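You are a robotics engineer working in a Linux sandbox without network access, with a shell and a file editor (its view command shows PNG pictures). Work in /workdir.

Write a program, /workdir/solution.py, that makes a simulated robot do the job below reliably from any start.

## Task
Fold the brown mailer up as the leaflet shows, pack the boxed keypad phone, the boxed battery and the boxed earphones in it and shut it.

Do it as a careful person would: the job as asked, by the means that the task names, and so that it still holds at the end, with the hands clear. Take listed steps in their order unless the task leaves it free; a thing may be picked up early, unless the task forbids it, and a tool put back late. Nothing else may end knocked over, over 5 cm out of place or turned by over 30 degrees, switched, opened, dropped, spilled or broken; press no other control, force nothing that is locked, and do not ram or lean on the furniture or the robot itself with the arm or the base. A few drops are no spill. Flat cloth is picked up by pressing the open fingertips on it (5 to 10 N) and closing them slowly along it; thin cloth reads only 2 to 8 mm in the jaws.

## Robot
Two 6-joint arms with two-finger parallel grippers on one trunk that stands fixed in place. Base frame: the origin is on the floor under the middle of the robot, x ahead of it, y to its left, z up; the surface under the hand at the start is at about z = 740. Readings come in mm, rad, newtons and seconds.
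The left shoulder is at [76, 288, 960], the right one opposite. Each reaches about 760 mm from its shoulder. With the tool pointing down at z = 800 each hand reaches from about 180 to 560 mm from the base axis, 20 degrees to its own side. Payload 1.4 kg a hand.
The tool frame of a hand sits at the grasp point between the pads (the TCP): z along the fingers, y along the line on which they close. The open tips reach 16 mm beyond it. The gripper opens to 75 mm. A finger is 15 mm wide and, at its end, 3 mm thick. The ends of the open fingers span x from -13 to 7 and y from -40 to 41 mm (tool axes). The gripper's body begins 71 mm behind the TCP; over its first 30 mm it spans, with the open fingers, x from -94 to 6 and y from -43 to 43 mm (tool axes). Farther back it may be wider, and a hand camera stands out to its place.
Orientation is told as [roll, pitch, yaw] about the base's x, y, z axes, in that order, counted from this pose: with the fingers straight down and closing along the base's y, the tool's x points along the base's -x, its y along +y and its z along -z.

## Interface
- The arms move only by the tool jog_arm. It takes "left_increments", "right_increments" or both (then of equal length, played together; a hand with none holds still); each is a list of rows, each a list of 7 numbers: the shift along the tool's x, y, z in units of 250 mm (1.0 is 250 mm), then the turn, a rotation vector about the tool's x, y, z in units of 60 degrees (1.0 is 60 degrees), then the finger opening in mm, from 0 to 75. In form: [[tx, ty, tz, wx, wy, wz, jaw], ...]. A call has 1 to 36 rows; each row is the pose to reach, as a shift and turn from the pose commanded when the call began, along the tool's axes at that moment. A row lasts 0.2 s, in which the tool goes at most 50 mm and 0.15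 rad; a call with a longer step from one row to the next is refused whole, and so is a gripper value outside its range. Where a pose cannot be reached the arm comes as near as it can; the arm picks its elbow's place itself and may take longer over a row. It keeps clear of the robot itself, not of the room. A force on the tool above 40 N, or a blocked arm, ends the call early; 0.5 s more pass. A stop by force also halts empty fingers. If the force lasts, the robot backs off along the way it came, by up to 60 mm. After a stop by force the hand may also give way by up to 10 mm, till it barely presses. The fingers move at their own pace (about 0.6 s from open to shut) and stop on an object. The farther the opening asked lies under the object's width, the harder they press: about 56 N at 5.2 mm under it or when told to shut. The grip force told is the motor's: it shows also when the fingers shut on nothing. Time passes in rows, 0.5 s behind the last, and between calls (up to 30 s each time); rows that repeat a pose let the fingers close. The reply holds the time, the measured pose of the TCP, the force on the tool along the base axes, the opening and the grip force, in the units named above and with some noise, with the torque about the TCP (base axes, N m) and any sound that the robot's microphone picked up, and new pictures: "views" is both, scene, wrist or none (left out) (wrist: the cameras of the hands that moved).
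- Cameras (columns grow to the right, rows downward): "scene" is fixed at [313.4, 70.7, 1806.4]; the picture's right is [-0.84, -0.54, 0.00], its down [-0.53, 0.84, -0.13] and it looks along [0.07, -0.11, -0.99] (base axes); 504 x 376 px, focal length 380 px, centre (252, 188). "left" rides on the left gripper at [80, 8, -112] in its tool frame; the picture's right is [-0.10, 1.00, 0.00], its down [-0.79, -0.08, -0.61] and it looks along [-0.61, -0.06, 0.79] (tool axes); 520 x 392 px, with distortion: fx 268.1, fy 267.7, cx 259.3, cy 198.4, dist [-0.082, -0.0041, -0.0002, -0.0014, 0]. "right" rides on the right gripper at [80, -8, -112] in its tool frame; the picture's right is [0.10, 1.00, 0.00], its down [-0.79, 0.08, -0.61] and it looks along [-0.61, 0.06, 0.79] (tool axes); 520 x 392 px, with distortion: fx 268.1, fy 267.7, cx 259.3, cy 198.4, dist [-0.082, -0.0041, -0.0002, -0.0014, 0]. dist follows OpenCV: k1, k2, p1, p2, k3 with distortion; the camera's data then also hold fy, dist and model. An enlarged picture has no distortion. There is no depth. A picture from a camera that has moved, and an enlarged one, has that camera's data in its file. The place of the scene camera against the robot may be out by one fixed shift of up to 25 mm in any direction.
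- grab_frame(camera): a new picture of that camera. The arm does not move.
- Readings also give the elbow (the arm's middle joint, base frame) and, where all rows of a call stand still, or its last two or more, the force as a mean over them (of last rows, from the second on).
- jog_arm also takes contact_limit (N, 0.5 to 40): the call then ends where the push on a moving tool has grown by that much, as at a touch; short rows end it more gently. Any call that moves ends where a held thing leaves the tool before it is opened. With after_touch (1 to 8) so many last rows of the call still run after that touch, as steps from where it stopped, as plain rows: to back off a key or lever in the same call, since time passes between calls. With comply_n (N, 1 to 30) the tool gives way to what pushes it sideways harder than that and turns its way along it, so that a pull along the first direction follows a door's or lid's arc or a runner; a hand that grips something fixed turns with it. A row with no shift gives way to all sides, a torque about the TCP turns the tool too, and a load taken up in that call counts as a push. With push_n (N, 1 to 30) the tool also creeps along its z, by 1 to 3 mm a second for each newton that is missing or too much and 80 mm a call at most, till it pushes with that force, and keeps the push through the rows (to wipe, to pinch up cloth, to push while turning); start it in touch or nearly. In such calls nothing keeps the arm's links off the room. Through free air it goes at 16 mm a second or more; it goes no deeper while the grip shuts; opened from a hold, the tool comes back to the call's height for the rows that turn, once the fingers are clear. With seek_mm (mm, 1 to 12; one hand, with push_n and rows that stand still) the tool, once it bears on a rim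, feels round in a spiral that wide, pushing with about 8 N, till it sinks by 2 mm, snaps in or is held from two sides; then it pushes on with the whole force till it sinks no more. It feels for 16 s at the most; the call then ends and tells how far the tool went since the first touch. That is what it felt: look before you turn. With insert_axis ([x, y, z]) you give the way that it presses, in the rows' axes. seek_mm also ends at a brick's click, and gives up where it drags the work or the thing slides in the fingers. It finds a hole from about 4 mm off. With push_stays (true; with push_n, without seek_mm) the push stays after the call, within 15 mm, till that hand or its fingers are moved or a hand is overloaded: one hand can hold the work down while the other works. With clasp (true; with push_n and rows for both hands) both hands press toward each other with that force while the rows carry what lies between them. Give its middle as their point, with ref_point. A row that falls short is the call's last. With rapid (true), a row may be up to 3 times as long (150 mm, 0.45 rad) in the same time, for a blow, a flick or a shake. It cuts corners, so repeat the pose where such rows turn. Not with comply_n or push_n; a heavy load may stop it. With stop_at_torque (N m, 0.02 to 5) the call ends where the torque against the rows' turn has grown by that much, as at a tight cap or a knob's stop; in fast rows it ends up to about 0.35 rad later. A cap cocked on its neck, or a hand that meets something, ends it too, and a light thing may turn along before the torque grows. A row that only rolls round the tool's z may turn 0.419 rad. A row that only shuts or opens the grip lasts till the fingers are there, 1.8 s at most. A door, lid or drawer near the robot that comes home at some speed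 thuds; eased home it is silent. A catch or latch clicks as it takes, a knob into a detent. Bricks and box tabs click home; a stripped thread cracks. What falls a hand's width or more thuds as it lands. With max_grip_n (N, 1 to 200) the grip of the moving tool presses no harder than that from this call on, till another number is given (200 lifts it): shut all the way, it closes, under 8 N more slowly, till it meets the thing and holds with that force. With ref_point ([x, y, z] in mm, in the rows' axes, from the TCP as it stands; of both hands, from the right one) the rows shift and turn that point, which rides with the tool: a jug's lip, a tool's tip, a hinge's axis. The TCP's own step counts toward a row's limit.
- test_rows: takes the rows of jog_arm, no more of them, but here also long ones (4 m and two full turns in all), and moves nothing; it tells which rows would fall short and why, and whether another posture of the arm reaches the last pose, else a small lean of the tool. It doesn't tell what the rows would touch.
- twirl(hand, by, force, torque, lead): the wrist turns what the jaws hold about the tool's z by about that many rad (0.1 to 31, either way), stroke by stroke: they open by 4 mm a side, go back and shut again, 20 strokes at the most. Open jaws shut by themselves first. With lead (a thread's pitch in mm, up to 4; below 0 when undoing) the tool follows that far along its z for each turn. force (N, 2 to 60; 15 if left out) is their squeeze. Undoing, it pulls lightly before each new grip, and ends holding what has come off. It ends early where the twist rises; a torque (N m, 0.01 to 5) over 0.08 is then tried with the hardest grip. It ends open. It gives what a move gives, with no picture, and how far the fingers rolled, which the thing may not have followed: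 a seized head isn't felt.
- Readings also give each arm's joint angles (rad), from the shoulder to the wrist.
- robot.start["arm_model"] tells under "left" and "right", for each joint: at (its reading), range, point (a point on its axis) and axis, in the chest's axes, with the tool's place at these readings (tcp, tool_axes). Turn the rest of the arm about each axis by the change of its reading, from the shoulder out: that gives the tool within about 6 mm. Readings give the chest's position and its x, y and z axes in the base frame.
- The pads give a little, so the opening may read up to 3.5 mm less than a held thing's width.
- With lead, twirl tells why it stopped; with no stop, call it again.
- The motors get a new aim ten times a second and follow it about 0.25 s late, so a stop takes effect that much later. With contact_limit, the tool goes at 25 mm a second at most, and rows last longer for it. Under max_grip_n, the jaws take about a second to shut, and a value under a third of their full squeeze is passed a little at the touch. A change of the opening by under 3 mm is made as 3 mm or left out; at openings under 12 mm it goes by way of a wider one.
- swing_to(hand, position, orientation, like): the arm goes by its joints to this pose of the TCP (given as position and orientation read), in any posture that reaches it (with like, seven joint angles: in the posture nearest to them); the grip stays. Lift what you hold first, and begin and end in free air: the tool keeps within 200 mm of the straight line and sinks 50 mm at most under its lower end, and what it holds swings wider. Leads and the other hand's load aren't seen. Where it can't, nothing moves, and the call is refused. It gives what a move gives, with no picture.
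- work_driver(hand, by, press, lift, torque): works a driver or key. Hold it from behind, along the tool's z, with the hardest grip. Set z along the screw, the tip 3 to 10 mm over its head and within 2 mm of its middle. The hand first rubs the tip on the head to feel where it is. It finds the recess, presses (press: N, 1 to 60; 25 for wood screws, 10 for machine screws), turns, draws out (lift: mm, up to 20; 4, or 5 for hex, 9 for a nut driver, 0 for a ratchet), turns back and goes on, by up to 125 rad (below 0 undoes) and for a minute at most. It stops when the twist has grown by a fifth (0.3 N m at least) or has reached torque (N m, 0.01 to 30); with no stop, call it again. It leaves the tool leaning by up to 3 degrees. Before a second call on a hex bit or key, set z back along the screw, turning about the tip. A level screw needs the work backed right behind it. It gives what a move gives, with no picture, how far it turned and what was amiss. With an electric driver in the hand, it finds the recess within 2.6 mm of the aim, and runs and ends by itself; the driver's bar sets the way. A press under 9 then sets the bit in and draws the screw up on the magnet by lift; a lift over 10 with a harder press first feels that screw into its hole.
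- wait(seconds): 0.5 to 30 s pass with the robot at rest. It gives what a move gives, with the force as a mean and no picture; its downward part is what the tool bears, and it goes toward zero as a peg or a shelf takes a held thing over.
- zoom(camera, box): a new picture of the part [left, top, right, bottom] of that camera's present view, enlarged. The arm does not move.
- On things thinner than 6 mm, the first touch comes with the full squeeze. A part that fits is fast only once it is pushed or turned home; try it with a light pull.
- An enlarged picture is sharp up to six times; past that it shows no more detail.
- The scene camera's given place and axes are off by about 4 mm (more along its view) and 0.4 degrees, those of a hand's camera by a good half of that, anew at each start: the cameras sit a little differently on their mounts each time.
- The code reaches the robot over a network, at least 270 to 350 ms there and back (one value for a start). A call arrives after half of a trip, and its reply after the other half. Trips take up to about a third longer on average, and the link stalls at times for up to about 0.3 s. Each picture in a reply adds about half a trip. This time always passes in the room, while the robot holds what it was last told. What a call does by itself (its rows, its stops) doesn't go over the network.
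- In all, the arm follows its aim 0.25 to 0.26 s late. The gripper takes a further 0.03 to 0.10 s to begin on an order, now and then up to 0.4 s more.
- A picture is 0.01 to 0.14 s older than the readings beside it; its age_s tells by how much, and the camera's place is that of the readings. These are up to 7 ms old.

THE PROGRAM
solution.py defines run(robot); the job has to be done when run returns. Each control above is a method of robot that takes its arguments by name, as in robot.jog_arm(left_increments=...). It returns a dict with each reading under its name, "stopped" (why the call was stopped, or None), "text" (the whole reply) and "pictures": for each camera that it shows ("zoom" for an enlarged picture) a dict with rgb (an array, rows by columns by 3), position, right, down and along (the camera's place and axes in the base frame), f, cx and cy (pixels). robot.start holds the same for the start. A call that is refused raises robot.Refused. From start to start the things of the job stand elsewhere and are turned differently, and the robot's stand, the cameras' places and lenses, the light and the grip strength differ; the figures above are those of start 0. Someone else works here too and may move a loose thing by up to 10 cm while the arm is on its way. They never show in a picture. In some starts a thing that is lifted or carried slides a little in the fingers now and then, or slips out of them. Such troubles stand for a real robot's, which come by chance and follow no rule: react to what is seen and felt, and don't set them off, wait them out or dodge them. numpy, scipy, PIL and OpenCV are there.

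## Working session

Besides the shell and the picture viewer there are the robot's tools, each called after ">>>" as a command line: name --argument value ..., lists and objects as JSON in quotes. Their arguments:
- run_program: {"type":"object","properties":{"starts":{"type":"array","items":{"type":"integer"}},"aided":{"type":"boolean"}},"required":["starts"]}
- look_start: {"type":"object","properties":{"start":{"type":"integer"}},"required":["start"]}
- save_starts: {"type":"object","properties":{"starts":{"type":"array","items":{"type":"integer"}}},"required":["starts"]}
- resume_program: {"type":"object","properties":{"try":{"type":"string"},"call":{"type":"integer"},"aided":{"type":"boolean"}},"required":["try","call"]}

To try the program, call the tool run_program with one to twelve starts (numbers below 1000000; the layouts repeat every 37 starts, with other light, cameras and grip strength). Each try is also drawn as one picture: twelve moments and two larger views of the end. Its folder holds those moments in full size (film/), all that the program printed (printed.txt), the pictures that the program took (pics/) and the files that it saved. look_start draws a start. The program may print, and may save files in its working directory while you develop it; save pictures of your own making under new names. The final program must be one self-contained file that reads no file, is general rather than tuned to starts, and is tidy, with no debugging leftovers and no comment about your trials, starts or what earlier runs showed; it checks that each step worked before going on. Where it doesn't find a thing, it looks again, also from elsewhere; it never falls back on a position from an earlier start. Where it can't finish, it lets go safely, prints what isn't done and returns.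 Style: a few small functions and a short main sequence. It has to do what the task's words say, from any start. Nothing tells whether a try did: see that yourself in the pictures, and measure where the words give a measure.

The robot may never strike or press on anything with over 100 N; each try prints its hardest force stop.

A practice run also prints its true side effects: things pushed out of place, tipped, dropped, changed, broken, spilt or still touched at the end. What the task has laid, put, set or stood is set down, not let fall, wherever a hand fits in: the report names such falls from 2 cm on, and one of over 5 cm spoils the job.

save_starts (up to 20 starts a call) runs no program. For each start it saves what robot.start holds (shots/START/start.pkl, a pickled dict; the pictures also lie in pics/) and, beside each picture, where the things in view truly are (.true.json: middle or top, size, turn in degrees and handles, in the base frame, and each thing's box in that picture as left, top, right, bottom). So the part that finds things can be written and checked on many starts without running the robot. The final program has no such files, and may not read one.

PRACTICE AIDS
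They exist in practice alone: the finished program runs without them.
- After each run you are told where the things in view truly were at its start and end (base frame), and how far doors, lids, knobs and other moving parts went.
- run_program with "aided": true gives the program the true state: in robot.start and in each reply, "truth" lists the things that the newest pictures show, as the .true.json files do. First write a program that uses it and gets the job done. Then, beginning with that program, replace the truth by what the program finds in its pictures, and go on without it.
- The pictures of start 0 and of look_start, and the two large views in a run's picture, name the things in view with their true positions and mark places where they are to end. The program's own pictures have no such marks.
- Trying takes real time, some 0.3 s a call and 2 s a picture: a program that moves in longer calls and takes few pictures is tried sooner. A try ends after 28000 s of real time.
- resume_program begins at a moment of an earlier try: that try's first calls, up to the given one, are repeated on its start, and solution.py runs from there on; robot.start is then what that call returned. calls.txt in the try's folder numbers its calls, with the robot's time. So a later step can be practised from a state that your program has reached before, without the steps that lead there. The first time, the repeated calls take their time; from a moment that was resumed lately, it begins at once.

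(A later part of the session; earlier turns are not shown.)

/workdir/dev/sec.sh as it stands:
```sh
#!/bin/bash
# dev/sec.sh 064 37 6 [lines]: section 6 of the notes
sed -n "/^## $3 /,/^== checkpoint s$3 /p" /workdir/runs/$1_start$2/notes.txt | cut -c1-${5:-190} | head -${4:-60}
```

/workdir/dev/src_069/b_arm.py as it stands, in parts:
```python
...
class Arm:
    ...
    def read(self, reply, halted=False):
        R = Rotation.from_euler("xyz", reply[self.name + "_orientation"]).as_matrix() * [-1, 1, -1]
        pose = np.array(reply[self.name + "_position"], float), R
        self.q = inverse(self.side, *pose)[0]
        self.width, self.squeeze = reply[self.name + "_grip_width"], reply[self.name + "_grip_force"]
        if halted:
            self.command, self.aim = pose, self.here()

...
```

```bash
cd /workdir; for d in runs/06[3-9]_*; do [ -f $d/notes.txt ] && grep -q 'checkpoint s14' $d/notes.txt && python - $d <<'E'
import sys,re,pickle
d=sys.argv[1]; s=open(d+'/notes.txt').read(); a=s.index('## 14'); b=s[a:]; 
last=lambda k,t:([float(x) for x in re.findall(r' %s=(-?[\d.]+)(?=\s|$)'%k,t)] or [None])[-1]
print(d[5:],'before: tuck',last('tuc',s[:a]),'wings',last('wL',s[:a]),last('wR',s[:a]),'front',last('fro',s[:a]),'back',last('bac',s[:a]),'| end lid',last('lid',b),'tuck',last('tuc',b),'seen',re.findall(r'see (\d+)',b),re.findall(r'lid=([\d.]+)/',b)[-1])
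E
done
```

```text
064_start71 before: tuck 75.5 wings 88.3 85.1 front 89.3 back 90.9 | end lid 91.1 tuck 88.5 seen ['428', '588'] 86.6
066_start40 before: tuck 79.0 wings 82.2 88.1 front 89.8 back 90.9 | end lid 91.1 tuck 88.5 seen ['545', '611'] 87.5
066_start43 before: tuck 73.8 wings 85.2 85.7 front 90.4 back 89.1 | end lid 91.1 tuck 88.5 seen ['438', '439'] 87.1
066_start47 before: tuck 72.9 wings 85.1 89.6 front 89.9 back 88.7 | end lid 91.2 tuck 88.4 seen ['545', '511'] 87.6
066_start51 before: tuck 79.8 wings 86.4 88.9 front 89.7 back 89.0 | end lid 91.1 tuck 88.5 seen ['497', '437'] 87.4
066_start55 before: tuck 78.6 wings 85.8 82.1 front 89.4 back 88.5 | end lid 91.1 tuck 88.5 seen ['525', '536'] 87.5
066_start58 before: tuck 81.4 wings 83.7 92.1 front 89.1 back 88.5 | end lid 91.2 tuck 88.4 seen ['522', '471'] 87.6
066_start59 before: tuck 73.1 wings 84.9 84.0 front 89.8 back 90.6 | end lid 91.1 tuck 88.5 seen ['476', '469'] 87.2
066_start70 before: tuck 78.2 wings 84.9 90.0 front 89.8 back 88.7 | end lid 91.1 tuck 88.5 seen ['487', '453'] 87.6
068_start2 before: tuck 79.7 wings 86.7 86.0 front 89.3 back 89.4 | end lid 91.2 tuck 88.4 seen ['452', '448'] 87.9
068_start34 before: tuck 71.4 wings 87.5 85.3 front 89.8 back 89.1 | end lid 91.1 tuck 88.5 seen ['432', '430'] 88.1
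068_start43 before: tuck 79.5 wings 86.6 87.3 front 89.5 back 89.0 | end lid 91.1 tuck 88.5 seen ['445', '423'] 87.6
068_start44 before: tuck 75.2 wings 85.5 86.1 front 89.8 back 89.1 | end lid 91.1 tuck 88.5 seen ['521', '455'] 87.9
068_start48 before: tuck 77.1 wings 89.6 88.4 front 89.8 back 89.1 | end lid 90.2 tuck 88.4 seen ['531', '422'] 87.8
068_start49 before: tuck 73.8 wings 82.8 86.7 front 89.9 back 89.1 | end lid 91.2 tuck 88.4 seen ['474', '426'] 87.8
069_start100 before: tuck 72.2 wings 87.0 86.7 front 90.1 back 89.1 | end lid 91.1 tuck 88.6 seen ['524', '528'] 87.4
069_start130 before: tuck 77.9 wings 89.4 93.4 front 91.0 back 88.6 | end lid 88.9 tuck 90.7 seen ['490', '398'] 87.9
069_start61 before: tuck 75.5 wings 87.1 87.0 front 89.6 back 89.1 | end lid 91.1 tuck 88.5 seen ['498', '509'] 87.8
069_start66 before: tuck 49.9 wings 90.2 84.9 front 91.2 back 88.6 | end lid 53.2 tuck 50.8 seen ['391', '76'] 87.4
069_start82 before: tuck 79.6 wings 85.3 90.2 front 89.5 back 88.6 | end lid 87.4 tuck 92.1 seen ['470', '458'] 88.4
069_start88 before: tuck 74.6 wings 81.2 94.3 front 89.8 back 89.1 | end lid 91.2 tuck 88.4 seen ['499', '552'] 87.6
069_start91 before: tuck 79.4 wings 85.8 89.2 front 89.8 back 88.8 | end lid 91.1 tuck 88.5 seen ['485', '450'] 87.3
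069_start96 before: tuck 78.6 wings 86.3 87.2 front 89.4 back 89.4 | end lid 91.5 tuck 88.1 seen ['488', '534'] 87.6
```

```bash
cd /workdir; dev/sec.sh 069 60 2 75 200
```

```text
## 2 raising the back wall
102  see 366 (407.3 -123.1) 13.0 /(417 -121) 13 bac=-0.1/None
105  see 370 (418.6 -114.2) 13.5 /(427 -113) 14 bac=0.0/None
112  see 165 (420.5 -113.8) 12.4 /(428 -113) 13 beL=4.9/5.6
119  see 171 (421.9 -114.3) 11.6 /(429 -114) 12 beL=27.0/28.6
123 3 l(111 92 13) F(-0.1 -3.2 3.9) w75.1 g2 M(432 -115) h10 t0 beL=38 bac=8.9
139 pried l(84 91 46) F(-4.6 -5.6 4.8) w75.1 g2 M(431 -116) h11 t0 beL=55.5 bac=56.6
141  see 132 (422.3 -117.0) 10.5 /(431 -116) 11 bac=21.8/22.0 beL=27.4/29.0
144  see 278 (421.9 -116.8) 10.6 /(431 -116) 11 bac=21.7/None
151 55 l(141 108 93) F(-0.5 -1.5 1.7) r(-33 23 2) F(1.3 0.1 -13.3) M(433 -116) h10 t0 wL=13.9 beL=28.9 bac=47.8 lid=3.6
154 75 l(103 108 121) F(-2.0 -0.6 1.2) r(-34 21 3) F(3.6 0.3 -14.6)  wL=12.3 bac=67.4 lid=5.4
157 95 l(53 108 127) F(-1.6 -0.2 -0.5) r(-34 23 4) F(4.5 0.2 -12.5)  wL=10.4 bac=91.9
161 122 l(-1 108 112) F(-2.5 -1.2 -2.1) r(-34 23 7) F(8.6 0.1 -13.9) M(433 -116) h11 t5 wL=14.3 fro=5.2 bac=111.6 lid=10 oL=-10.8
163  see 84 (427.2 -119.1) 10.2 /(433 -116) 11 bac=52.8/53.0 beL=23.2/27.6 beR=-0.4/0.1
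168 75 l(95 108 116) F(-0.7 -0.3 -0.2) r(0 190 1) F(0.8 -2.7 -14.8) w65.9 g0 M(433 -116) h11 t1 wL=6.9 beL=27.6 lid=0.9 oL=-0 bac=71.9
171 95 l(56 107 127) F(-0.6 -0.4 0.1) r(-1 190 1) F(0.9 -2.6 -14.8) w65.9 g0 M(425 -116) h13 t0 bac=85.1
175 122 l(-3 109 108) F(-0.9 -0.3 -0.3) r(-4 188 1) F(1.0 -2.6 -14.8) w65.9 g0 M(396 -118) h20 t0 bac=94.4
181 132 l(1 70 73) F(-1.2 -1.2 -2.1) r(-5 188 1) F(1.1 -2.5 -14.9) w65.9 g0 M(388 -119) h22 t0 wL=4.9 lid=1.3 bac=92.2
185 142 l(20 31 40) F(-0.3 -0.8 -1.4) r(-5 188 1) F(1.0 -2.5 -14.8) w65.9 g0 M(387 -120) h22 t0 bac=93.2 lid=2.9
188 155 l(11 29 27) F(-0.4 -0.8 0.1) r(-6 188 0) F(1.1 -2.5 -14.8) w65.9 g0 M(380 -121) h24 t0 
192 170 l(2 32 10) F(-0.7 -0.1 1.3) r(-7 187 0) F(1.2 -2.5 -15.0) w65.9 g0 M(367 -124) h28 t1 bac=89 oR=1.2 fro=1.2
194  see 28 (376.5 -99.0) 14.4 /(360 -126) 29 bac=50.0/None beL=37.6/27.6 beR=-3.7/0.0
194 TROUBLE the mailer is not where it was @raise_wall:1105 push_back:1060 measure:749 l(29 159 171) F(0.2 -0.3 -0.8) r(22 218 0) F(1.3 -2.3 -14.9) w65.9 g0 M(360 -126) h29 t0 oR=-0 lid=0.9
204  see 255 (352.0 -127.4) 28.7 /(360 -126) 29 
204 found 255 (352.0 -127.4) 28.7  bac=52.8
205  see 162 (350.6 -127.0) 28.7 /(360 -126) 29 bac=52.8/None
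208  see 180 (414.8 -113.1) 18.9 /(423 -110) 19 bac=46.8/None
211  see 175 (418.7 -111.4) 14.8 /(426 -109) 15 bac=46.1/None
217 75 l(97 108 118) F(-0.4 -0.3 0.5) r(-35 21 3) F(4.1 0.5 -14.9) M(426 -109) h15 t0 wL=7 bac=72.5 oL=-0
220 95 l(56 108 127) F(-1.1 -0.1 -0.8) r(-36 21 4) F(6.6 0.6 -14.8) M(427 -109) h15 t0 bac=90.8 lid=2.2
224 122 l(-3 108 111) F(-1.8 -1.1 -2.0) r(-33 22 6) F(6.0 0.3 -11.7) M(429 -108) h17 t3 wL=10 fro=3.1 bac=114.3 lid=7.6 oL=-12
226  see 64 (422.7 -110.6) 16.5 /(429 -107) 17 bac=55.9/56.4 beL=22.6/26.5 beR=-0.9/0.0
232 75 l(96 108 119) F(-0.0 0.0 0.3) r(-1 189 3) F(0.9 -2.7 -15.6) w65.5 g0 M(429 -107) h17 t1 wL=6.1 beL=26.5 lid=1 bac=73 oL=-0
235 95 l(56 108 127) F(-0.8 -0.8 -0.3) r(-1 188 3) F(0.9 -2.7 -15.7) w65.5 g0 M(429 -107) h17 t0 
239 122 l(-4 108 109) F(-0.6 -1.0 -0.4) r(-4 186 3) F(1.0 -2.5 -15.8) w65.7 g0 M(395 -112) h26 t0 oL=-1.3 bac=97.1
246 132 l(1 72 73) F(-1.3 -0.9 -2.0) r(-5 186 3) F(1.1 -2.5 -15.7) w65.5 g0 M(390 -114) h27 t0 wL=4.9 lid=1.3
251 142 l(16 28 40) F(-0.3 -0.7 -1.6) r(-5 186 3) F(1.1 -2.5 -15.8) w65.5 g0 M(388 -114) h28 t0 bac=96.2 lid=2.6
254 155 l(10 32 25) F(-0.6 -0.4 0.7) r(-5 185 2) F(1.1 -2.5 -15.6) w65.7 g0 M(383 -116) h29 t0 fro=1.1
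258 170 l(3 32 12) F(-0.7 -0.6 1.1) r(-7 185 2) F(1.2 -2.5 -15.7) w65.7 g0 M(371 -119) h32 t1 bac=93.8 oR=1.2
260  see 91 (359.2 -123.1) 33.4 /(365 -121) 34 bac=56.9/None beL=20.6/26.5 beR=-0.9/-0.3
263  see 175 (358.8 -123.3) 33.5 /(365 -121) 34 bac=56.5/None
266  see 184 (405.0 -111.1) 17.8 /(413 -109) 18 bac=51.1/None
269  see 180 (414.4 -112.5) 15.0 /(422 -110) 15 bac=50.8/None
274 75 l(95 107 117) F(-0.6 0.2 0.4) r(-35 21 3) F(3.0 0.7 -13.6) M(422 -110) h16 t0 wL=6.9 oR=0.1 bac=73.6 lid=0.8 oL=-0
277 95 l(57 108 126) F(-1.1 0.2 -0.5) r(-36 21 4) F(6.1 0.6 -14.5)  bac=90.6 lid=1.9
281 122 l(-3 108 110) F(-1.7 -0.6 -1.2) r(-31 21 6) F(4.2 0.1 -10.0) M(425 -107) h18 t2 wL=9.3 fro=2.4 bac=114.9 lid=6.7 oL=-11.7
283  see 73 (419.0 -111.1) 17.8 /(426 -107) 18 bac=58.8/58.4 beL=20.8/25.4 beR=-0.2/-0.3
288 75 l(95 108 118) F(0.2 -0.5 0.3) r(-1 189 4) F(1.1 -2.9 -16.2) w65.5 g0 M(425 -108) h18 t0 wL=5.9 beL=25.4 lid=1 bac=73.5 oL=-0
291 95 l(57 107 127) F(-0.8 -0.3 -0.1) r(-1 189 4) F(1.1 -2.9 -16.2) w65.5 g0  
295 122 l(-3 109 108) F(-1.1 -0.4 -0.8) r(-4 187 3) F(1.3 -2.8 -16.3) w65.5 g0 M(392 -113) h27 t0 oL=-1.4 bac=97.5
302 132 l(1 71 73) F(-1.4 -0.6 -2.0) r(-5 187 3) F(1.4 -2.8 -16.5) w65.5 g0 M(387 -114) h28 t0 wL=4.9 lid=1.5 bac=98.9
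307 142 l(16 29 35) F(-0.1 -0.4 -0.7) r(-5 187 3) F(1.4 -2.8 -16.4) w65.5 g0 M(386 -115) h28 t0 bac=97.8
310 155 l(10 30 26) F(-0.7 -0.2 0.7) r(-6 187 3) F(1.5 -2.8 -16.5) w65.5 g0 M(380 -116) h30 t0 fro=1
314 170 l(5 29 16) F(-0.6 -0.3 0.4) r(-7 186 3) F(1.5 -2.8 -16.4) w65.5 g0 M(369 -120) h33 t0 bac=94.7
316  see 77 (356.1 -121.3) 33.8 /(364 -122) 34 bac=59.0/None beL=19.5/25.4 beR=-0.5/-0.5
319  see 177 (355.6 -123.8) 34.1 /(364 -122) 34 bac=58.0/None
322  see 188 (407.2 -112.0) 17.4 /(415 -109) 18 bac=52.3/None
327 75 l(95 107 118) F(-0.6 0.2 0.2) r(-1 188 4) F(1.1 -2.8 -16.1) w65.3 g0 M(415 -109) h18 t1 wL=6.3 lid=0.5 oL=0 bac=73.1
330 95 l(56 108 127) F(-0.9 0.1 -0.3) r(-1 188 4) F(1.1 -2.8 -16.1) w65.3 g0 M(414 -109) h18 t0 lid=1.8
334 122 l(-3 109 108) F(-1.0 -0.2 -0.3) r(-4 186 4) F(1.3 -2.7 -16.4) w65.5 g0 M(384 -114) h26 t0 lid=2.7 oL=-2.5 bac=99.5
342 132 l(2 74 70) F(-1.2 -1.1 -1.8) r(-5 186 4) F(1.3 -2.6 -16.3) w65.3 g0 M(376 -116) h28 t0 wL=4.9 lid=1.2
346 142 l(14 28 36) F(-0.5 -1.0 -2.1) r(-5 186 4) F(1.3 -2.6 -16.3) w65.3 g0 M(375 -116) h28 t0 lid=2.2
350 155 l(9 31 28) F(-0.5 -0.4 0.6) r(-6 185 3) F(1.3 -2.6 -16.2) w65.3 g0 M(367 -118) h30 t0 bac=97.3
354 170 l(5 31 13) F(-0.6 -0.7 0.7) r(-7 185 3) F(1.4 -2.5 -16.4) w65.5 g0 M(359 -121) h33 t1 bac=94.9 oR=1
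356  see 77 (344.1 -122.1) 34.0 /(352 -123) 35 bac=59.1/None beL=16.0/25.3 beR=-0.8/-0.7
359  see 177 (343.9 -124.2) 34.3 /(352 -123) 35 bac=58.3/None
362  see 190 (414.8 -111.8) 20.4 /(422 -109) 21 bac=51.2/None
365  see 184 (418.3 -110.9) 15.0 /(426 -108) 16 bac=50.7/None
371 75 l(96 108 118) F(0.1 0.1 0.4) r(-36 20 2) F(4.0 0.7 -14.9) M(426 -108) h16 t0 wL=6.1 oR=0 bac=74 lid=0.7 oL=0
374 95 l(55 109 126) F(-0.7 -0.2 -0.2) r(-37 20 4) F(7.3 0.8 -15.4)  bac=91.5 lid=1.8
378 122 l(-2 108 111) F(-1.7 -0.3 -1.6) r(-33 21 5) F(5.7 0.4 -11.3) M(429 -107) h17 t3 wL=9 fro=2.8 bac=114.9 lid=6.6 oL=-11.1
380  see 71 (422.4 -109.9) 16.7 /(429 -107) 17 bac=59.5/59.6 beL=20.1/24.4 beR=-1.0/-0.7
385 75 l(96 107 119) F(0.1 0.2 0.5) r(-1 190 3) F(1.1 -3.0 -15.7) w65.7 g0 M(429 -107) h17 t0 wL=5.7 beL=24.4 lid=1 bac=74 oL=-0
388 95 l(55 108 126) F(-0.9 0.6 -0.3) r(-1 190 3) F(1.1 -3.0 -15.7) w65.7 g0  
392 122 l(-3 109 110) F(-1.0 -0.4 -0.7) r(-5 188 2) F(1.3 -2.8 -15.8) w65.9 g0 M(396 -112) h26 t0 oL=-1.2 bac=97.4
```

```bash
cd /workdir; dev/sec.sh 069 64 2 50 170;  dev/sec.sh 069 64 3 50 170
```

```text
## 2 raising the back wall
91  see 388 (415.5 -121.9) 8.3 /(425 -122) 8 bac=-0.1/None
94  see 361 (419.4 -118.2) 11.3 /(428 -119) 11 bac=-0.1/0.0
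101  see 167 (421.9 -117.2) 11.2 /(428 -119) 11 beL=4.1/4.7
108  see 163 (422.2 -117.5) 10.9 /(429 -119) 11 beL=11.6/12.3
112 3 l(112 92 12) F(-0.2 -2.9 3.5) w75.1 g0 M(432 -119) h9 t0 beL=32 bac=8
128 pried l(86 91 45) F(-4.2 -5.9 4.0) w75.1 g0 M(430 -119) h10 t0 beL=22.4 bac=55.8
130  see 133 (421.8 -118.7) 10.3 /(430 -119) 10 bac=21.5/21.8 beL=13.4/14.5
133  see 284 (421.0 -118.4) 10.3 /(430 -119) 10 bac=21.3/None
142 55 l(142 110 90) F(-0.8 -0.4 0.7) r(-30 22 4) F(1.4 0.1 -14.8) M(433 -120) h9 t0 wL=14 beL=14.4 bac=47.5 lid=3.3
145 75 l(103 107 123) F(-2.6 0.9 -0.4) r(-30 21 4) F(1.4 0.2 -12.6) M(433 -121) h8 t0 wL=12.5 bac=69.3 lid=5.6
148 95 l(51 107 127) F(-2.0 1.4 -1.4) r(-30 21 5) F(3.2 0.1 -12.7)  wL=11.1 bac=93.7
152 122 l(-3 109 110) F(-1.7 0.6 -1.6) r(-28 22 8) F(2.3 0.1 -10.0) M(434 -120) h9 t3 fro=3.1 bac=117.2 lid=7 oL=-5.6
154  see 77 (427.3 -122.3) 8.9 /(434 -120) 9 bac=55.6/55.8 beL=7.2/12.9 beR=-0.1/0.2
160 75 l(97 107 120) F(-1.2 1.4 -1.1) r(3 187 2) F(0.8 -2.1 -14.7) w65.9 g0 M(434 -120) h9 t1 wL=6.6 lid=0.9 bac=72 oL=0
163 95 l(56 108 126) F(-1.4 1.2 -1.4) r(3 187 2) F(0.8 -2.1 -14.6) w65.9 g0 M(434 -120) h9 t0 bac=91
167 122 l(-3 108 110) F(-1.6 1.6 -1.4) r(3 187 2) F(0.8 -2.1 -14.7) w65.9 g0 M(434 -120) h9 t1 wL=8.2 oR=1.1 oL=-5.6 lid=4.8
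171 132 l(2 69 71) F(-0.7 0.8 -1.3) r(3 187 2) F(0.7 -2.1 -14.7) w65.9 g0  wL=5.2 beL=3.5 oL=-2.2 bac=130.3
176 142 l(20 27 40) F(-0.4 -2.9 -6.6) r(3 187 2) F(0.7 -2.1 -14.7) w65.9 g0 M(434 -120) h9 t0 bac=138.2 lid=1.6 beR=-6.4 beL=-6.3 oL=0 fro=1.3
180 155 l(18 24 30) F(-3.9 0.9 -10.2) r(3 187 2) F(0.7 -2.1 -14.7) w65.9 g0  bac=144.9 beR=-18.3 beL=-19.2
184 170 l(13 26 19) F(-3.4 0.2 -20.6) r(3 187 2) F(0.7 -2.1 -14.7) w65.9 g0  bac=152.1 beL=-40.3 beR=-40.3
186  see 91 (422.0 -120.4) 9.7 /(430 -120) 10 bac=89.9/90.2 beL=-23.7/-21.6 beR=-23.0/-21.6
   real 972
== checkpoint s2 188 t=441
## 3 raising the front wall
189  see 260 (421.4 -118.8) 9.7 /(430 -120) 10 fro=1.9/None
192  see 262 (469.7 -66.7) 4.8 /(478 -69) 5 fro=1.5/None
196 3 l(-118 107 -10) F(1.9 -7.5 3.0) w75.1 g0 M(478 -74) h9 t0 feL=-6.6 bac=84.4 beR=-21.6
214 pried l(-68 92 46) F(-0.7 2.7 1.6) w75.1 g0 M(484 -81) h9 t0 feL=71.3 bac=83.5 fro=0.9
216  see 126 (474.9 -78.9) 8.7 /(484 -81) 9 fro=1.1/0.0 feL=0.0/None
219  see 255 (475.5 -79.1) 8.7 /(484 -80) 9 fro=0.4/None
222  see 286 (476.8 -63.2) 4.7 /(486 -66) 5 fro=0.7/None
226 3 l(-110 89 11) F(0.3 -0.9 3.3) w75.1 g1 M(486 -66) h5 t0 feL=47.4 fro=9
249 pried l(-68 90 49) F(3.2 -5.1 0.9) w75.1 g1 M(489 -65) h3 t0 feL=62.1 fro=75.5
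251  see 118 (478.4 -61.9) 3.5 /(489 -65) 3 fro=39.6/40.6 feL=33.0/47.9
254  see 294 (479.1 -62.8) 3.5 /(489 -65) 3 fro=39.6/None
304 peak l(-15 59 34) F(7.9 -9.0 -19.5) r(41 30 5) F(-2.6 -3.5 -6.6) M(522 -78) h-11 t0 feL=45.7 fro=93.4
307  see 309 (511.2 -75.3) -11.2 /(520 -77) -11 fro=52.1/None feL=35.7/45.6 feR=0.3/0.8
348 peak l(-19 65 4) F(2.7 -0.3 -6.4) r(41 29 6) F(-2.5 -3.3 -7.2) M(557 -88) h-28 t0 feL=43.8
351  see 364 (548.1 -84.5) -27.6 /(556 -86) -28 fro=51.2/54.1 feL=44.3/43.8 feR=0.3/0.7
353  see 162 (570.5 -94.7) -29.3 /(556 -86) -28 fro=38.9/54.1
356  see 173 (481.6 -44.4) -8.7 /(496 -58) -8 fro=57.6/None
359  see 264 (489.2 -62.3) -0.1 /(499 -65) 0 fro=52.0/None
397 peak l(-18 64 7) F(1.7 0.8 -2.2) r(40 30 6) F(-1.7 -3.5 -7.4) M(536 -80) h-18 t0 bac=80.6 fro=90.4 feL=42.6
400  see 313 (525.7 -78.2) -17.3 /(536 -79) -18 fro=50.4/None feL=56.9/42.6 feR=1.4/0.7
  STOP 402 stopped in row 9 (left hand): the arm was blocked; the commanded pose is now the measured one
402 TROUBLE an arm met something unforeseen @raise_wall:1091 survey:968 measure:748 views:743 move:713 l(-101 183 142) F(0.0 0.0 0.0) r(-31 185 127) F(0.0 -0.0 0.0) M(536
412  see 203 (529.7 -78.3) -17.3 /(536 -79) -18 
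412 found 203 (529.7 -78.3) -17.3  fro=54.2
  STOP 413 stopped in row 8 (left hand): the force on the tool passed its limit at 40 N (the readings are from 
413 TROUBLE an arm met something unforeseen @raise_wall:1091 survey:968 measure:748 views:743 move:713 l(-160 246 147) F(0.0 0.0 0.0) r(-97 241 146) F(0.0 -0.0 0.0)  
  STOP 415 stopped in row 5 (left hand): the arm was blocked; the commanded pose is now the measured one
423  see 211 (529.0 -78.0) -17.3 /(536 -79) -18 
423 found 211 (529.0 -78.0) -17.3  
  STOP 424 stopped in row 8 (left hand): the force on the tool passed its limit at 40 N (the readings are from 
424 TROUBLE an arm met something unforeseen @raise_wall:1091 survey:968 measure:748 views:743 move:713 l(-141 228 151) F(0.0 0.0 0.0) r(-85 234 145) F(0.0 -0.0 0.0)  
  STOP 426 stopped in row 3 (left hand): the arm was blocked; the commanded pose is now the measured one
434  see 211 (528.6 -78.3) -17.3 /(536 -79) -18 
434 found 211 (528.6 -78.3) -17.3  
  STOP 435 stopped in row 8 (left hand): the arm was blocked; the commanded pose is now the measured one
435 TROUBLE an arm met something unforeseen @raise_wall:1091 survey:968 measure:748 views:743 move:713 l(-142 234 148) F(0.0 0.0 0.0) r(-87 234 146) F(0.0 -0.0 0.0)  
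FAILED raising the front wall
```

```bash
cd /workdir; ls; wc -l src/*.py; cat src/i_lid.py
```

```text
__pycache__
dev
dry
mk
pics
runs
shots
solution.py
src
start0
   85 src/a_kin.py
  160 src/b_arm.py
   72 src/c_box.py
  368 src/d_see.py
  197 src/e_job.py
  262 src/f_fold.py
  143 src/g_sides.py
  230 src/h_goods.py
   87 src/i_lid.py
   70 src/j_main.py
 1674 total


# ---------------------------------------------------------------- the lid

OVER_GOODS = 48
TUCK_STROKE = [(-25, 15, -42, -30), (10, 10, -42, -28), (45, 10, -40, -30), (90, 20, -30, -40), (142, 30, -28, -60)]
WING_STROKE = [(0, 5, -56, 30), (60, 10, -53, 30), (100, 28, -52, 30), (135, 42, -50, 35), (182, 52, -44, 40)]


def fetch(job):
    """Draw the packed box back to the near work place."""
    hold_front(job, LEFT, OVER_GOODS)
    let_go(job, LEFT)


def fold_tuck(job):
    """One hand pinches the lid and presses the box down by it; the other bends the tuck flap over."""
    def grip(jaw, out=0, down=0):
        aim = job.box.aim(RIGHT, (190 + out, 70 + out, 1.5), (0, -45), 90, jaw, on="lid", roll=90 - job.box.angle[BACK] - job.box.angle[LID])
        return replace(aim, force=-down * UP)
    survey(job, {LID: (-25, 40), TUCK: (0, 100)}, above)
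    if astray(job.box, job.near):
        return fetch(job)
    turning = job.box.aim(RIGHT, (20, 200, 200), (10, -40), 45, 50)
    job.move({RIGHT: [turning, grip(50, 65)]})
    job.move({RIGHT: [grip(50)] * 2 + [grip(0)] * 5 + [grip(0, 0, 9)]}, 20); note('grip', RIGHT)
    if job.arms[RIGHT].width < 0.8:
        raise Failed("the fingers have missed the lid")
    reached = bend(job, LEFT, TUCK, (278, 5), TUCK_STROKE, 3.5); note('bent', RIGHT)
    job.move({RIGHT: [grip(0)] * 2 + [grip(40)] * 4 + [grip(40, 65), turning]}, 25)
    survey(job, {LID: (-25, 40), TUCK: (0, 100)}, above)
    return job.box.angle[TUCK] > (62 if reached else 76)


def fold_wing(job, side):
    wing = "wing", side
    survey(job, {LID: (-10, 40), wing: (0, 100)}, above)
    if job.box.angle[wing] > 75:
        return True
    hold_front(job, -side, OVER_GOODS)
    bend(job, side, wing, (168, 125), WING_STROKE, 1.5, 15)
    let_go(job, -side)


def tuck_in(job):
    """Take the corner of lid and tuck flap between the fingertips, so that the flap passes inside the front wall,
    lower it, and press the lid home with the rear fingertip. The other hand stands behind the box as a stop."""
    def cage(lid, tuck, push=0, along=0, slack=0):
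        box = job.box.folded({LID: lid, TUCK: tuck})
        x, lean, roll = read([(0, 274, -52, 2), (40, 274, -38, -3), (61, 273, -30, -21), (74, 268, -28, -28)], lid)
        depth = box.local(LEFT, box.aim(LEFT, (x, 0, 0), on="tuck").point, "lid")[2]
        jaw = min(depth / sincos(lid + roll)[1] + slack, 75)
        return box.aim(LEFT, (x, -15, 0), (0, lean), -90, jaw, (along, 0, push), (4, -jaw / 2, 16), "tuck", roll)

    def press(lid, down):
        return job.box.folded({LID: lid}).aim(LEFT, (192, -15, 0), (0, -25), -90, 70, (0, 0, down), (4, 35, 16), "lid", -8)

    def stop(x, y, z, down=0):
        return job.box.aim(RIGHT, (x, y, z), (-3, -53), 0, 0, (0, 0, -down), EDGE)
    lid, tuck = job.box.angle[LID], job.box.angle[TUCK]
    behind = [job.box.aim(RIGHT, (45, 180, 120), (18, -50)), stop(80, 110, 40), stop(75, 25, 22)]
    job.move({RIGHT: behind})
    job.follow({RIGHT: [stop(64, 20, 12)]}, [RIGHT], step=15, most=2, slack=2.5); note('stop', RIGHT)
    job.move({RIGHT: [stop(64, 20, 2, 1), stop(64, 20, 2, 11)]}, 6, steady=True); note('stop', RIGHT)
    if lid < 64:
        job.move({LEFT: shifted(job, LEFT, cage(lid, tuck, slack=14), (0, 100, 50), (0, 0, 25), (0, 0, 6))}, 25); note('over', LEFT)
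        if not job.follow({LEFT: [cage(lid, 95, 2, 0, 6), cage(lid, 108, 3, 0.5)]}, [LEFT], step=12, most=7):
            raise Failed("the fingers do not get round the tuck flap")
        for angle in (10, 25, 40, 52, 62, 74):
            if angle > lid:
                job.follow({LEFT: [cage(angle, 113, 2.8, 2.5)]}, [LEFT], step=12, most=7); note('%d' % angle, LEFT, RIGHT)
    else:
        job.move({LEFT: shifted(job, LEFT, press(lid, 0), (0, 100, 60), (0, 0, 25))}, 25)
    job.move({LEFT: [press(76, 5)]}, 10); note('open', LEFT)
    job.move({LEFT: [press(84, 6), press(92, 8), press(92, 8)]}, 8); note('pressed', LEFT)
    job.move({LEFT: rise(job, LEFT, 70) + [replace(above(job, LEFT), jaw=70)], RIGHT: [stop(66, 20, 6)] + behind[::-1]}); note('up', LEFT)
    job.box.angle.update({LID: 90, TUCK: 90})


def shut(job):
    survey(job, {LID: (-10, 92), TUCK: (40, 110)}, above)
    if job.box.angle[LID] < 25 and astray(job.box, job.near):
        return fetch(job)
    if job.box.angle[LID] < 80:
        tuck_in(job)
    survey(job, {LID: (10, 92), TUCK: (40, 110)})
    return job.box.angle[LID] > 80
```

```bash
cd /workdir; cat src/e_job.py; cat src/j_main.py
```

```text
# ---------------------------------------------------------------- the work place

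class Job:
    """The robot's arms and sight, and the mailer."""

    def __init__(self, robot):
        self.robot, self.arms = robot, Arms(robot)
        self.scene = View(robot.start["pictures"]["scene"])
        self.box = Mailer(*find_blank(self.scene))
        self.sight = Sight(self.arms, self.box)
        self.goods = goods()
        self.find_table(self.scene)

    def find_table(self, view):
        """Find the table, and on it the places for the flat blank, for pushing up the back and the front wall, and for the rest."""
        self.sight.adopt(self.sight.gather(), view)
        table = self.table = Table(view)
        x = next((x for x in range(400, 320, -5) if table.from_leaflet(table.site(x, 2).room(OUTLINE)).min() > 0), 320)
        self.flat, self.middle, self.far = table.site(x, 2), table.site(max(x, 368), 2), table.site(462, 0, 315)
        self.near, self.roomy = table.site(422, 0, 0), table.site(422, 0, 425)

    def move(self, ways, step=40, steady=False, **options):
        for side in ways:
            self.arms[side].extra = self.arms[side].extra * steady
        if not self.arms.move(ways, step, **options):
            raise Failed("an arm met something unforeseen")

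    def follow(self, ways, firm, step=9, most=12, slack=4):
        """Move in short steps; the `firm` hands make up for their lag, with up to `most` N, and stop where they cannot.
        True if they have arrived."""
        arms = self.arms
        last = {side: replace(arms[side].aim, force=arms[side].aim.force - arms[side].extra) for side in ways}
        for n in range(max(map(len, ways.values()))):
            goal = {side: way[min(n, len(way) - 1)] for side, way in ways.items()}
            parts = max(gap((last[side].place(aim.tip), last[side].R), (aim.point, aim.R), step, 0.25) for side, aim in goal.items())
            for share in np.arange(1, parts + 1) / parts:
                aims = {side: last[side].toward(aim, share) for side, aim in goal.items()}
                for _ in range(4):
                    self.move({side: [replace(aim, force=aim.force + arms[side].extra)] for side, aim in aims.items()}, step / 2, steady=True)
                    lag = {side: aims[side].point - arms[side].tip() for side in firm}
                    for side in firm:
                        force = arms[side].aim.force + 0.8 * arms[side].force_for(lag[side])
                        arms[side].extra = force * min(1, most / np.linalg.norm(force)) - aims[side].force
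                    if max(map(np.linalg.norm, lag.values())) < slack:
                        break
                behind = max(map(np.linalg.norm, lag.values()))
                if behind > 32:
                    raise Failed("a finger is caught")
                if behind > 4 * slack:
                    return False
            last = goal
        return behind < 1.5 * slack

    def views(self, ways):
        """Move the hands and take their cameras' pictures once they are at rest."""
        self.move({side: way + way[-1:] * 2 for side, way in ways.items()}, views="wrist")
        return [View(self.arms.reply["pictures"][NAME[side]], self.arms[side]) for side in ways]

    def measure(self, ways, folds):
        """Find the mailer, and the angles of these creases within their ranges, from the ends of the ways."""
        if self.sight.search(self.views(ways), folds) < 40:
            raise Failed("the mailer is not where it was")

    def overview(self, middle, radius):
        """An enlarged view by the scene camera of the room around a point."""
        self.sight.adopt(self.sight.gather(), self.scene)
        rows, columns = self.scene.project(middle + radius * np.r_[np.eye(3)[:2], -np.eye(3)[:2]])
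        height, width = self.scene.brown.shape
        half = np.hypot(rows[0] - rows[2], columns[0] - columns[2]) / 2 * np.array([width / height, 1])
        centre = np.array([columns.mean(), rows.mean()])
        box = np.clip([centre - half, centre + half], 0, [width, height]).ravel()
        view = View(self.robot.zoom(camera="scene", box=[int(edge) for edge in box])["pictures"]["zoom"])
        self.sight.adopt(self.sight.gather(), view)
        return view


def parked(side, height=160):
    return Aim(np.array([270, 330.0 * side, TABLE + height]), yaw(0) * [-1, 1, -1], 0)


LOOKOUTS = [((-60, 170, 120), (0, -15), 0), ((70, 140, 80), (10, -55), 10), ((30, 110, 80), (0, -68), 0),
            ((-50, 130, 150), (20, -10), 20), ((20, 130, 90), (40, -10), -90), ((40, 120, 90), (30, 0), 0)]


def calibrate(job):
    """Learn the arms' errors by viewing the flat blank in many postures.
    The first view can mislead the filter, so each is tried as the first."""
    def learn(first):
        box.place[0], box.place[1], box.heading = found
        job.sight = Sight(job.arms, box)
        job.sight.fit(overall)
        return np.array([[job.sight.fit(view) for view in pair] for pair in views[first:] + views[:first]])
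    box, around = job.box, job.table.site(400, 2)
    job.move({side: [parked(side, 200)] for side in NAME})
    overall = job.overview(box.place, 340)
    found = find_blank(overall)
    views = [job.views({side: [around.aim(side, *lookout)] for side in NAME}) for lookout in LOOKOUTS]
    views.append(job.views({side: [parked(side, 200)] for side in NAME}))
    seen = learn(max(range(len(views)), key=lambda first: learn(first).sum())); note('seen %s' % seen.T.tolist())
    if np.median(seen, 0).min() > 70 and job.sight.fit(job.overview(box.place, 340), 4) > 0.6 * job.sight.fit(overall, 4):
        return True
    job.sight = Sight(job.arms, box)
    job.sight.adopt(job.sight.gather())
    raise Failed("the mailer is not where it was")


PIVOT = np.array([50.0, 0, 0])                               # middle of the least circle around the blank
SPOTS = np.array([(x, y, 0) for x in range(-105, 290, 20) for y in range(-210, 211, 20)
                  if (PATTERN[y + 286:y + 315, x + 286:x + 315] >= 0).mean() > 0.93])


def between(start, goal, share):
    """The blank on its way from one place to another."""
    heading = start.heading + share * ((goal.heading - start.heading + 180) % 360 - 180)
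    a, b = start.room(PIVOT), goal.room(PIVOT)
    return Mailer(*(a + share * (b - a) - yaw(heading) @ PIVOT)[:2], heading)


def pins(job, stages, farthest):
    """Two spots far apart on the blank that the left and the right hand can follow through the stages."""
    paths = np.array([box.room(SPOTS) for box in stages])
    ease = {}
    for side in NAME:
        reach = np.linalg.norm(paths[..., :2] - [60, 300 * side], axis=2)
        ease[side] = np.min([reach - 240, farthest - reach, paths[..., 0] - 255, job.table.inside(paths) - 15], axis=(0, 1))
    apart = np.linalg.norm(SPOTS[:, None] - SPOTS, axis=2)
    aside = (paths[:, :, None, 1] - paths[:, None, :, 1]).min(0) - 180
    ease = np.minimum(np.minimum(ease[LEFT][:, None], ease[RIGHT]), aside)
    score = np.where(ease > 0, np.minimum(apart, 330) + np.minimum(ease, 30), 0)
    left, right = np.unravel_index(score.argmax(), score.shape)
    return {LEFT: SPOTS[left], RIGHT: SPOTS[right]} if score.max() > 190 else None


def drag(job, stages, spots, twist=-60, press=8.5):
    """Two fingertips press on spots of the flat card and take it through the stages."""
    box, ways = job.box, {}
    for side, spot in spots.items():
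        path = np.array([stage.room(np.array(spot)) for stage in stages]) + 4 * UP
        pulls = [(press * 0.42 + 0.2) * unit(step) for step in np.gradient(path, axis=0) + 1e-6]
        tool = Mailer(0, 0, 0).aim(side, (0, 0, 0), (10, -15), twist).R
        down = [(path[0] + 50 * UP, 0 * UP), (path[0] + 10 * UP, 0 * UP), (path[0], -UP), (path[0], -press * UP)]
        along = [(point, pull - press * UP) for point, pull in zip(path, pulls)]
        up = [(path[-1], -press * UP), (path[-1], -press * UP), (path[-1] + 5 * UP, 0 * UP), (path[-1] + 50 * UP, 0 * UP)]
        ways[side] = [Aim(point, tool, 0, TIP, force) for point, force in down + along + up]
    job.move({side: way[:2] for side, way in ways.items()})
    job.move({side: way[2:] for side, way in ways.items()}, 14)
    box.place, box.heading = stages[-1].place, stages[-1].heading


def stroke(job, goal):
    """Drag the blank as far toward the goal as the hands can follow it in one go, if possible without stretching."""
    for farthest, share in product((500, 560, 610), (1, 0.7, 0.5, 0.35, 0.25, 0.15)):
        stages = [between(job.box, goal, part) for part in np.linspace(0, share, 9)]
        spots = pins(job, stages, farthest) if abs(stages[-1].heading - job.box.heading) < 70 else None
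        if spots:
            return drag(job, stages, spots)
    raise Failed("the mailer lies out of reach")


def find_again(job):
    """Find the mailer anew, with the hands out of the way."""
    box = job.box
    job.move({side: [parked(side)] for side in NAME})
    view = job.overview(box.place, 380)
    if max(box.angle.values()) < 8:
        box.place[0], box.place[1], box.heading = find_blank(view)
        job.sight.unsettle(POSE, [5, 5, 2])
        seen = job.sight.fit(view)
    else:
        seen = job.sight.search([view], {}, (40, 40, 20, 12, 6, 3))
    note('found %d %s %.1f' % (seen, fmt(box.place[:2], 1), box.heading))
    if seen < 60:
        raise Failed("the mailer is not to be found")


def astray(box, goal, slack=1.0):
    return np.linalg.norm(goal.place - box.place) > 15 * slack or abs((goal.heading - box.heading + 180) % 360 - 180) > 5 * slack


def nudge(job, goal):
    """Slide the mailer, which lies nearly right, by its side flaps or as near to them as the table reaches."""
    def spot(side):
        spots = [np.array([-25, y * side, 0]) for y in range(190, 29, -20)]
        return max(spots, key=lambda spot: min(job.table.inside(job.box.room(spot)), job.table.inside(goal.room(spot)), 15))
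    over = 1 + min(0.2, 8 / np.linalg.norm(goal.place - job.box.place))
    drag(job, [between(job.box, goal, share) for share in np.linspace(0, over, 5)], {side: spot(side) for side in NAME}, -80)


def place_blank(job, goal):
    for _ in range(10):
        find_again(job)
        if not astray(job.box, goal, 2):
            return
        stroke(job, goal)
    raise Failed("the mailer does not slide to the work place")


# ---------------------------------------------------------------- the job

def lay_out(job):
    """Move the goods aside and slide the blank in front of the robot."""
    job.move({side: [parked(side)] for side in NAME})
    job.find_table(View(job.robot.grab_frame(camera="scene")["pictures"]["scene"]))
    clear_goods(job, [between(job.box, job.flat, share) for share in np.linspace(0, 1, 13)])
    place_blank(job, job.flat)
    return True


def withdraw(job):
    """Wherever the hands are, open them, draw them out along their fingers and park them."""
    for side in NAME:
        arm = job.arms[side]
        opened = replace(arm.here(), jaw=min(arm.width + 25, 75) if arm.width > 0.8 else 0)
        y, limit = opened.point[1] * side, job.near.place[1] * side + 215
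        out = replace(opened, point=opened.point + 130 * unit([0, -opened.R[1, 2], 0.2 - opened.R[2, 2]]))
        out.point[1] = side * min(out.point[1] * side, max(y, limit))
        wide = replace(out, point=np.array([min(out.point[0], 400), limit * side, TABLE + 170]))
        job.arms.move({side: [arm.here()] * 2 + [opened] * 4}, max_grip_n=200)
        for aim in (out, wide, parked(side)):
            job.arms.move({side: [aim]}, 25)


def achieve(job, step, *details):
    """Take a step, again and again, till it finds its work done. After trouble, back off and find the mailer anew."""
    troubled = False
    for _ in range(8):
        try:
            if troubled:
                withdraw(job)
                find_again(job)
                troubled = False
            if step(job, *details):
                return True
        except Exception as trouble:
            print("Trouble:", trouble); note('TROUBLE %s' % why(trouble), LEFT, RIGHT)
            troubled = True
    return False


STEPS = [
    ("finding the mailer", calibrate),
    ("laying it out", lay_out),
    ("raising the back wall", raise_wall, BACK),
    ("raising the front wall", raise_wall, FRONT),
    ("folding the left ears", fold_ears, LEFT),
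    ("folding the right ears", fold_ears, RIGHT),
    ("folding the left wall", fold_side, LEFT),
    ("folding the right wall", fold_side, RIGHT),
    ("packing the phone", pack, 0),
    ("packing the battery", pack, 1),
    ("packing the earphones", pack, 2),
    ("folding the tuck flap", fold_tuck),
    ("folding the left wing", fold_wing, LEFT),
    ("folding the right wing", fold_wing, RIGHT),
    ("shutting the lid", shut)]


def run(robot):
    job = Job(robot)
    for number, (_, *step) in enumerate(STEPS):
        if not achieve(job, *step):
            withdraw(job)
            print("Not done:", ", ".join(name for name, *_ in STEPS[number:]))
            return
    print("The mailer is packed and shut.")
```

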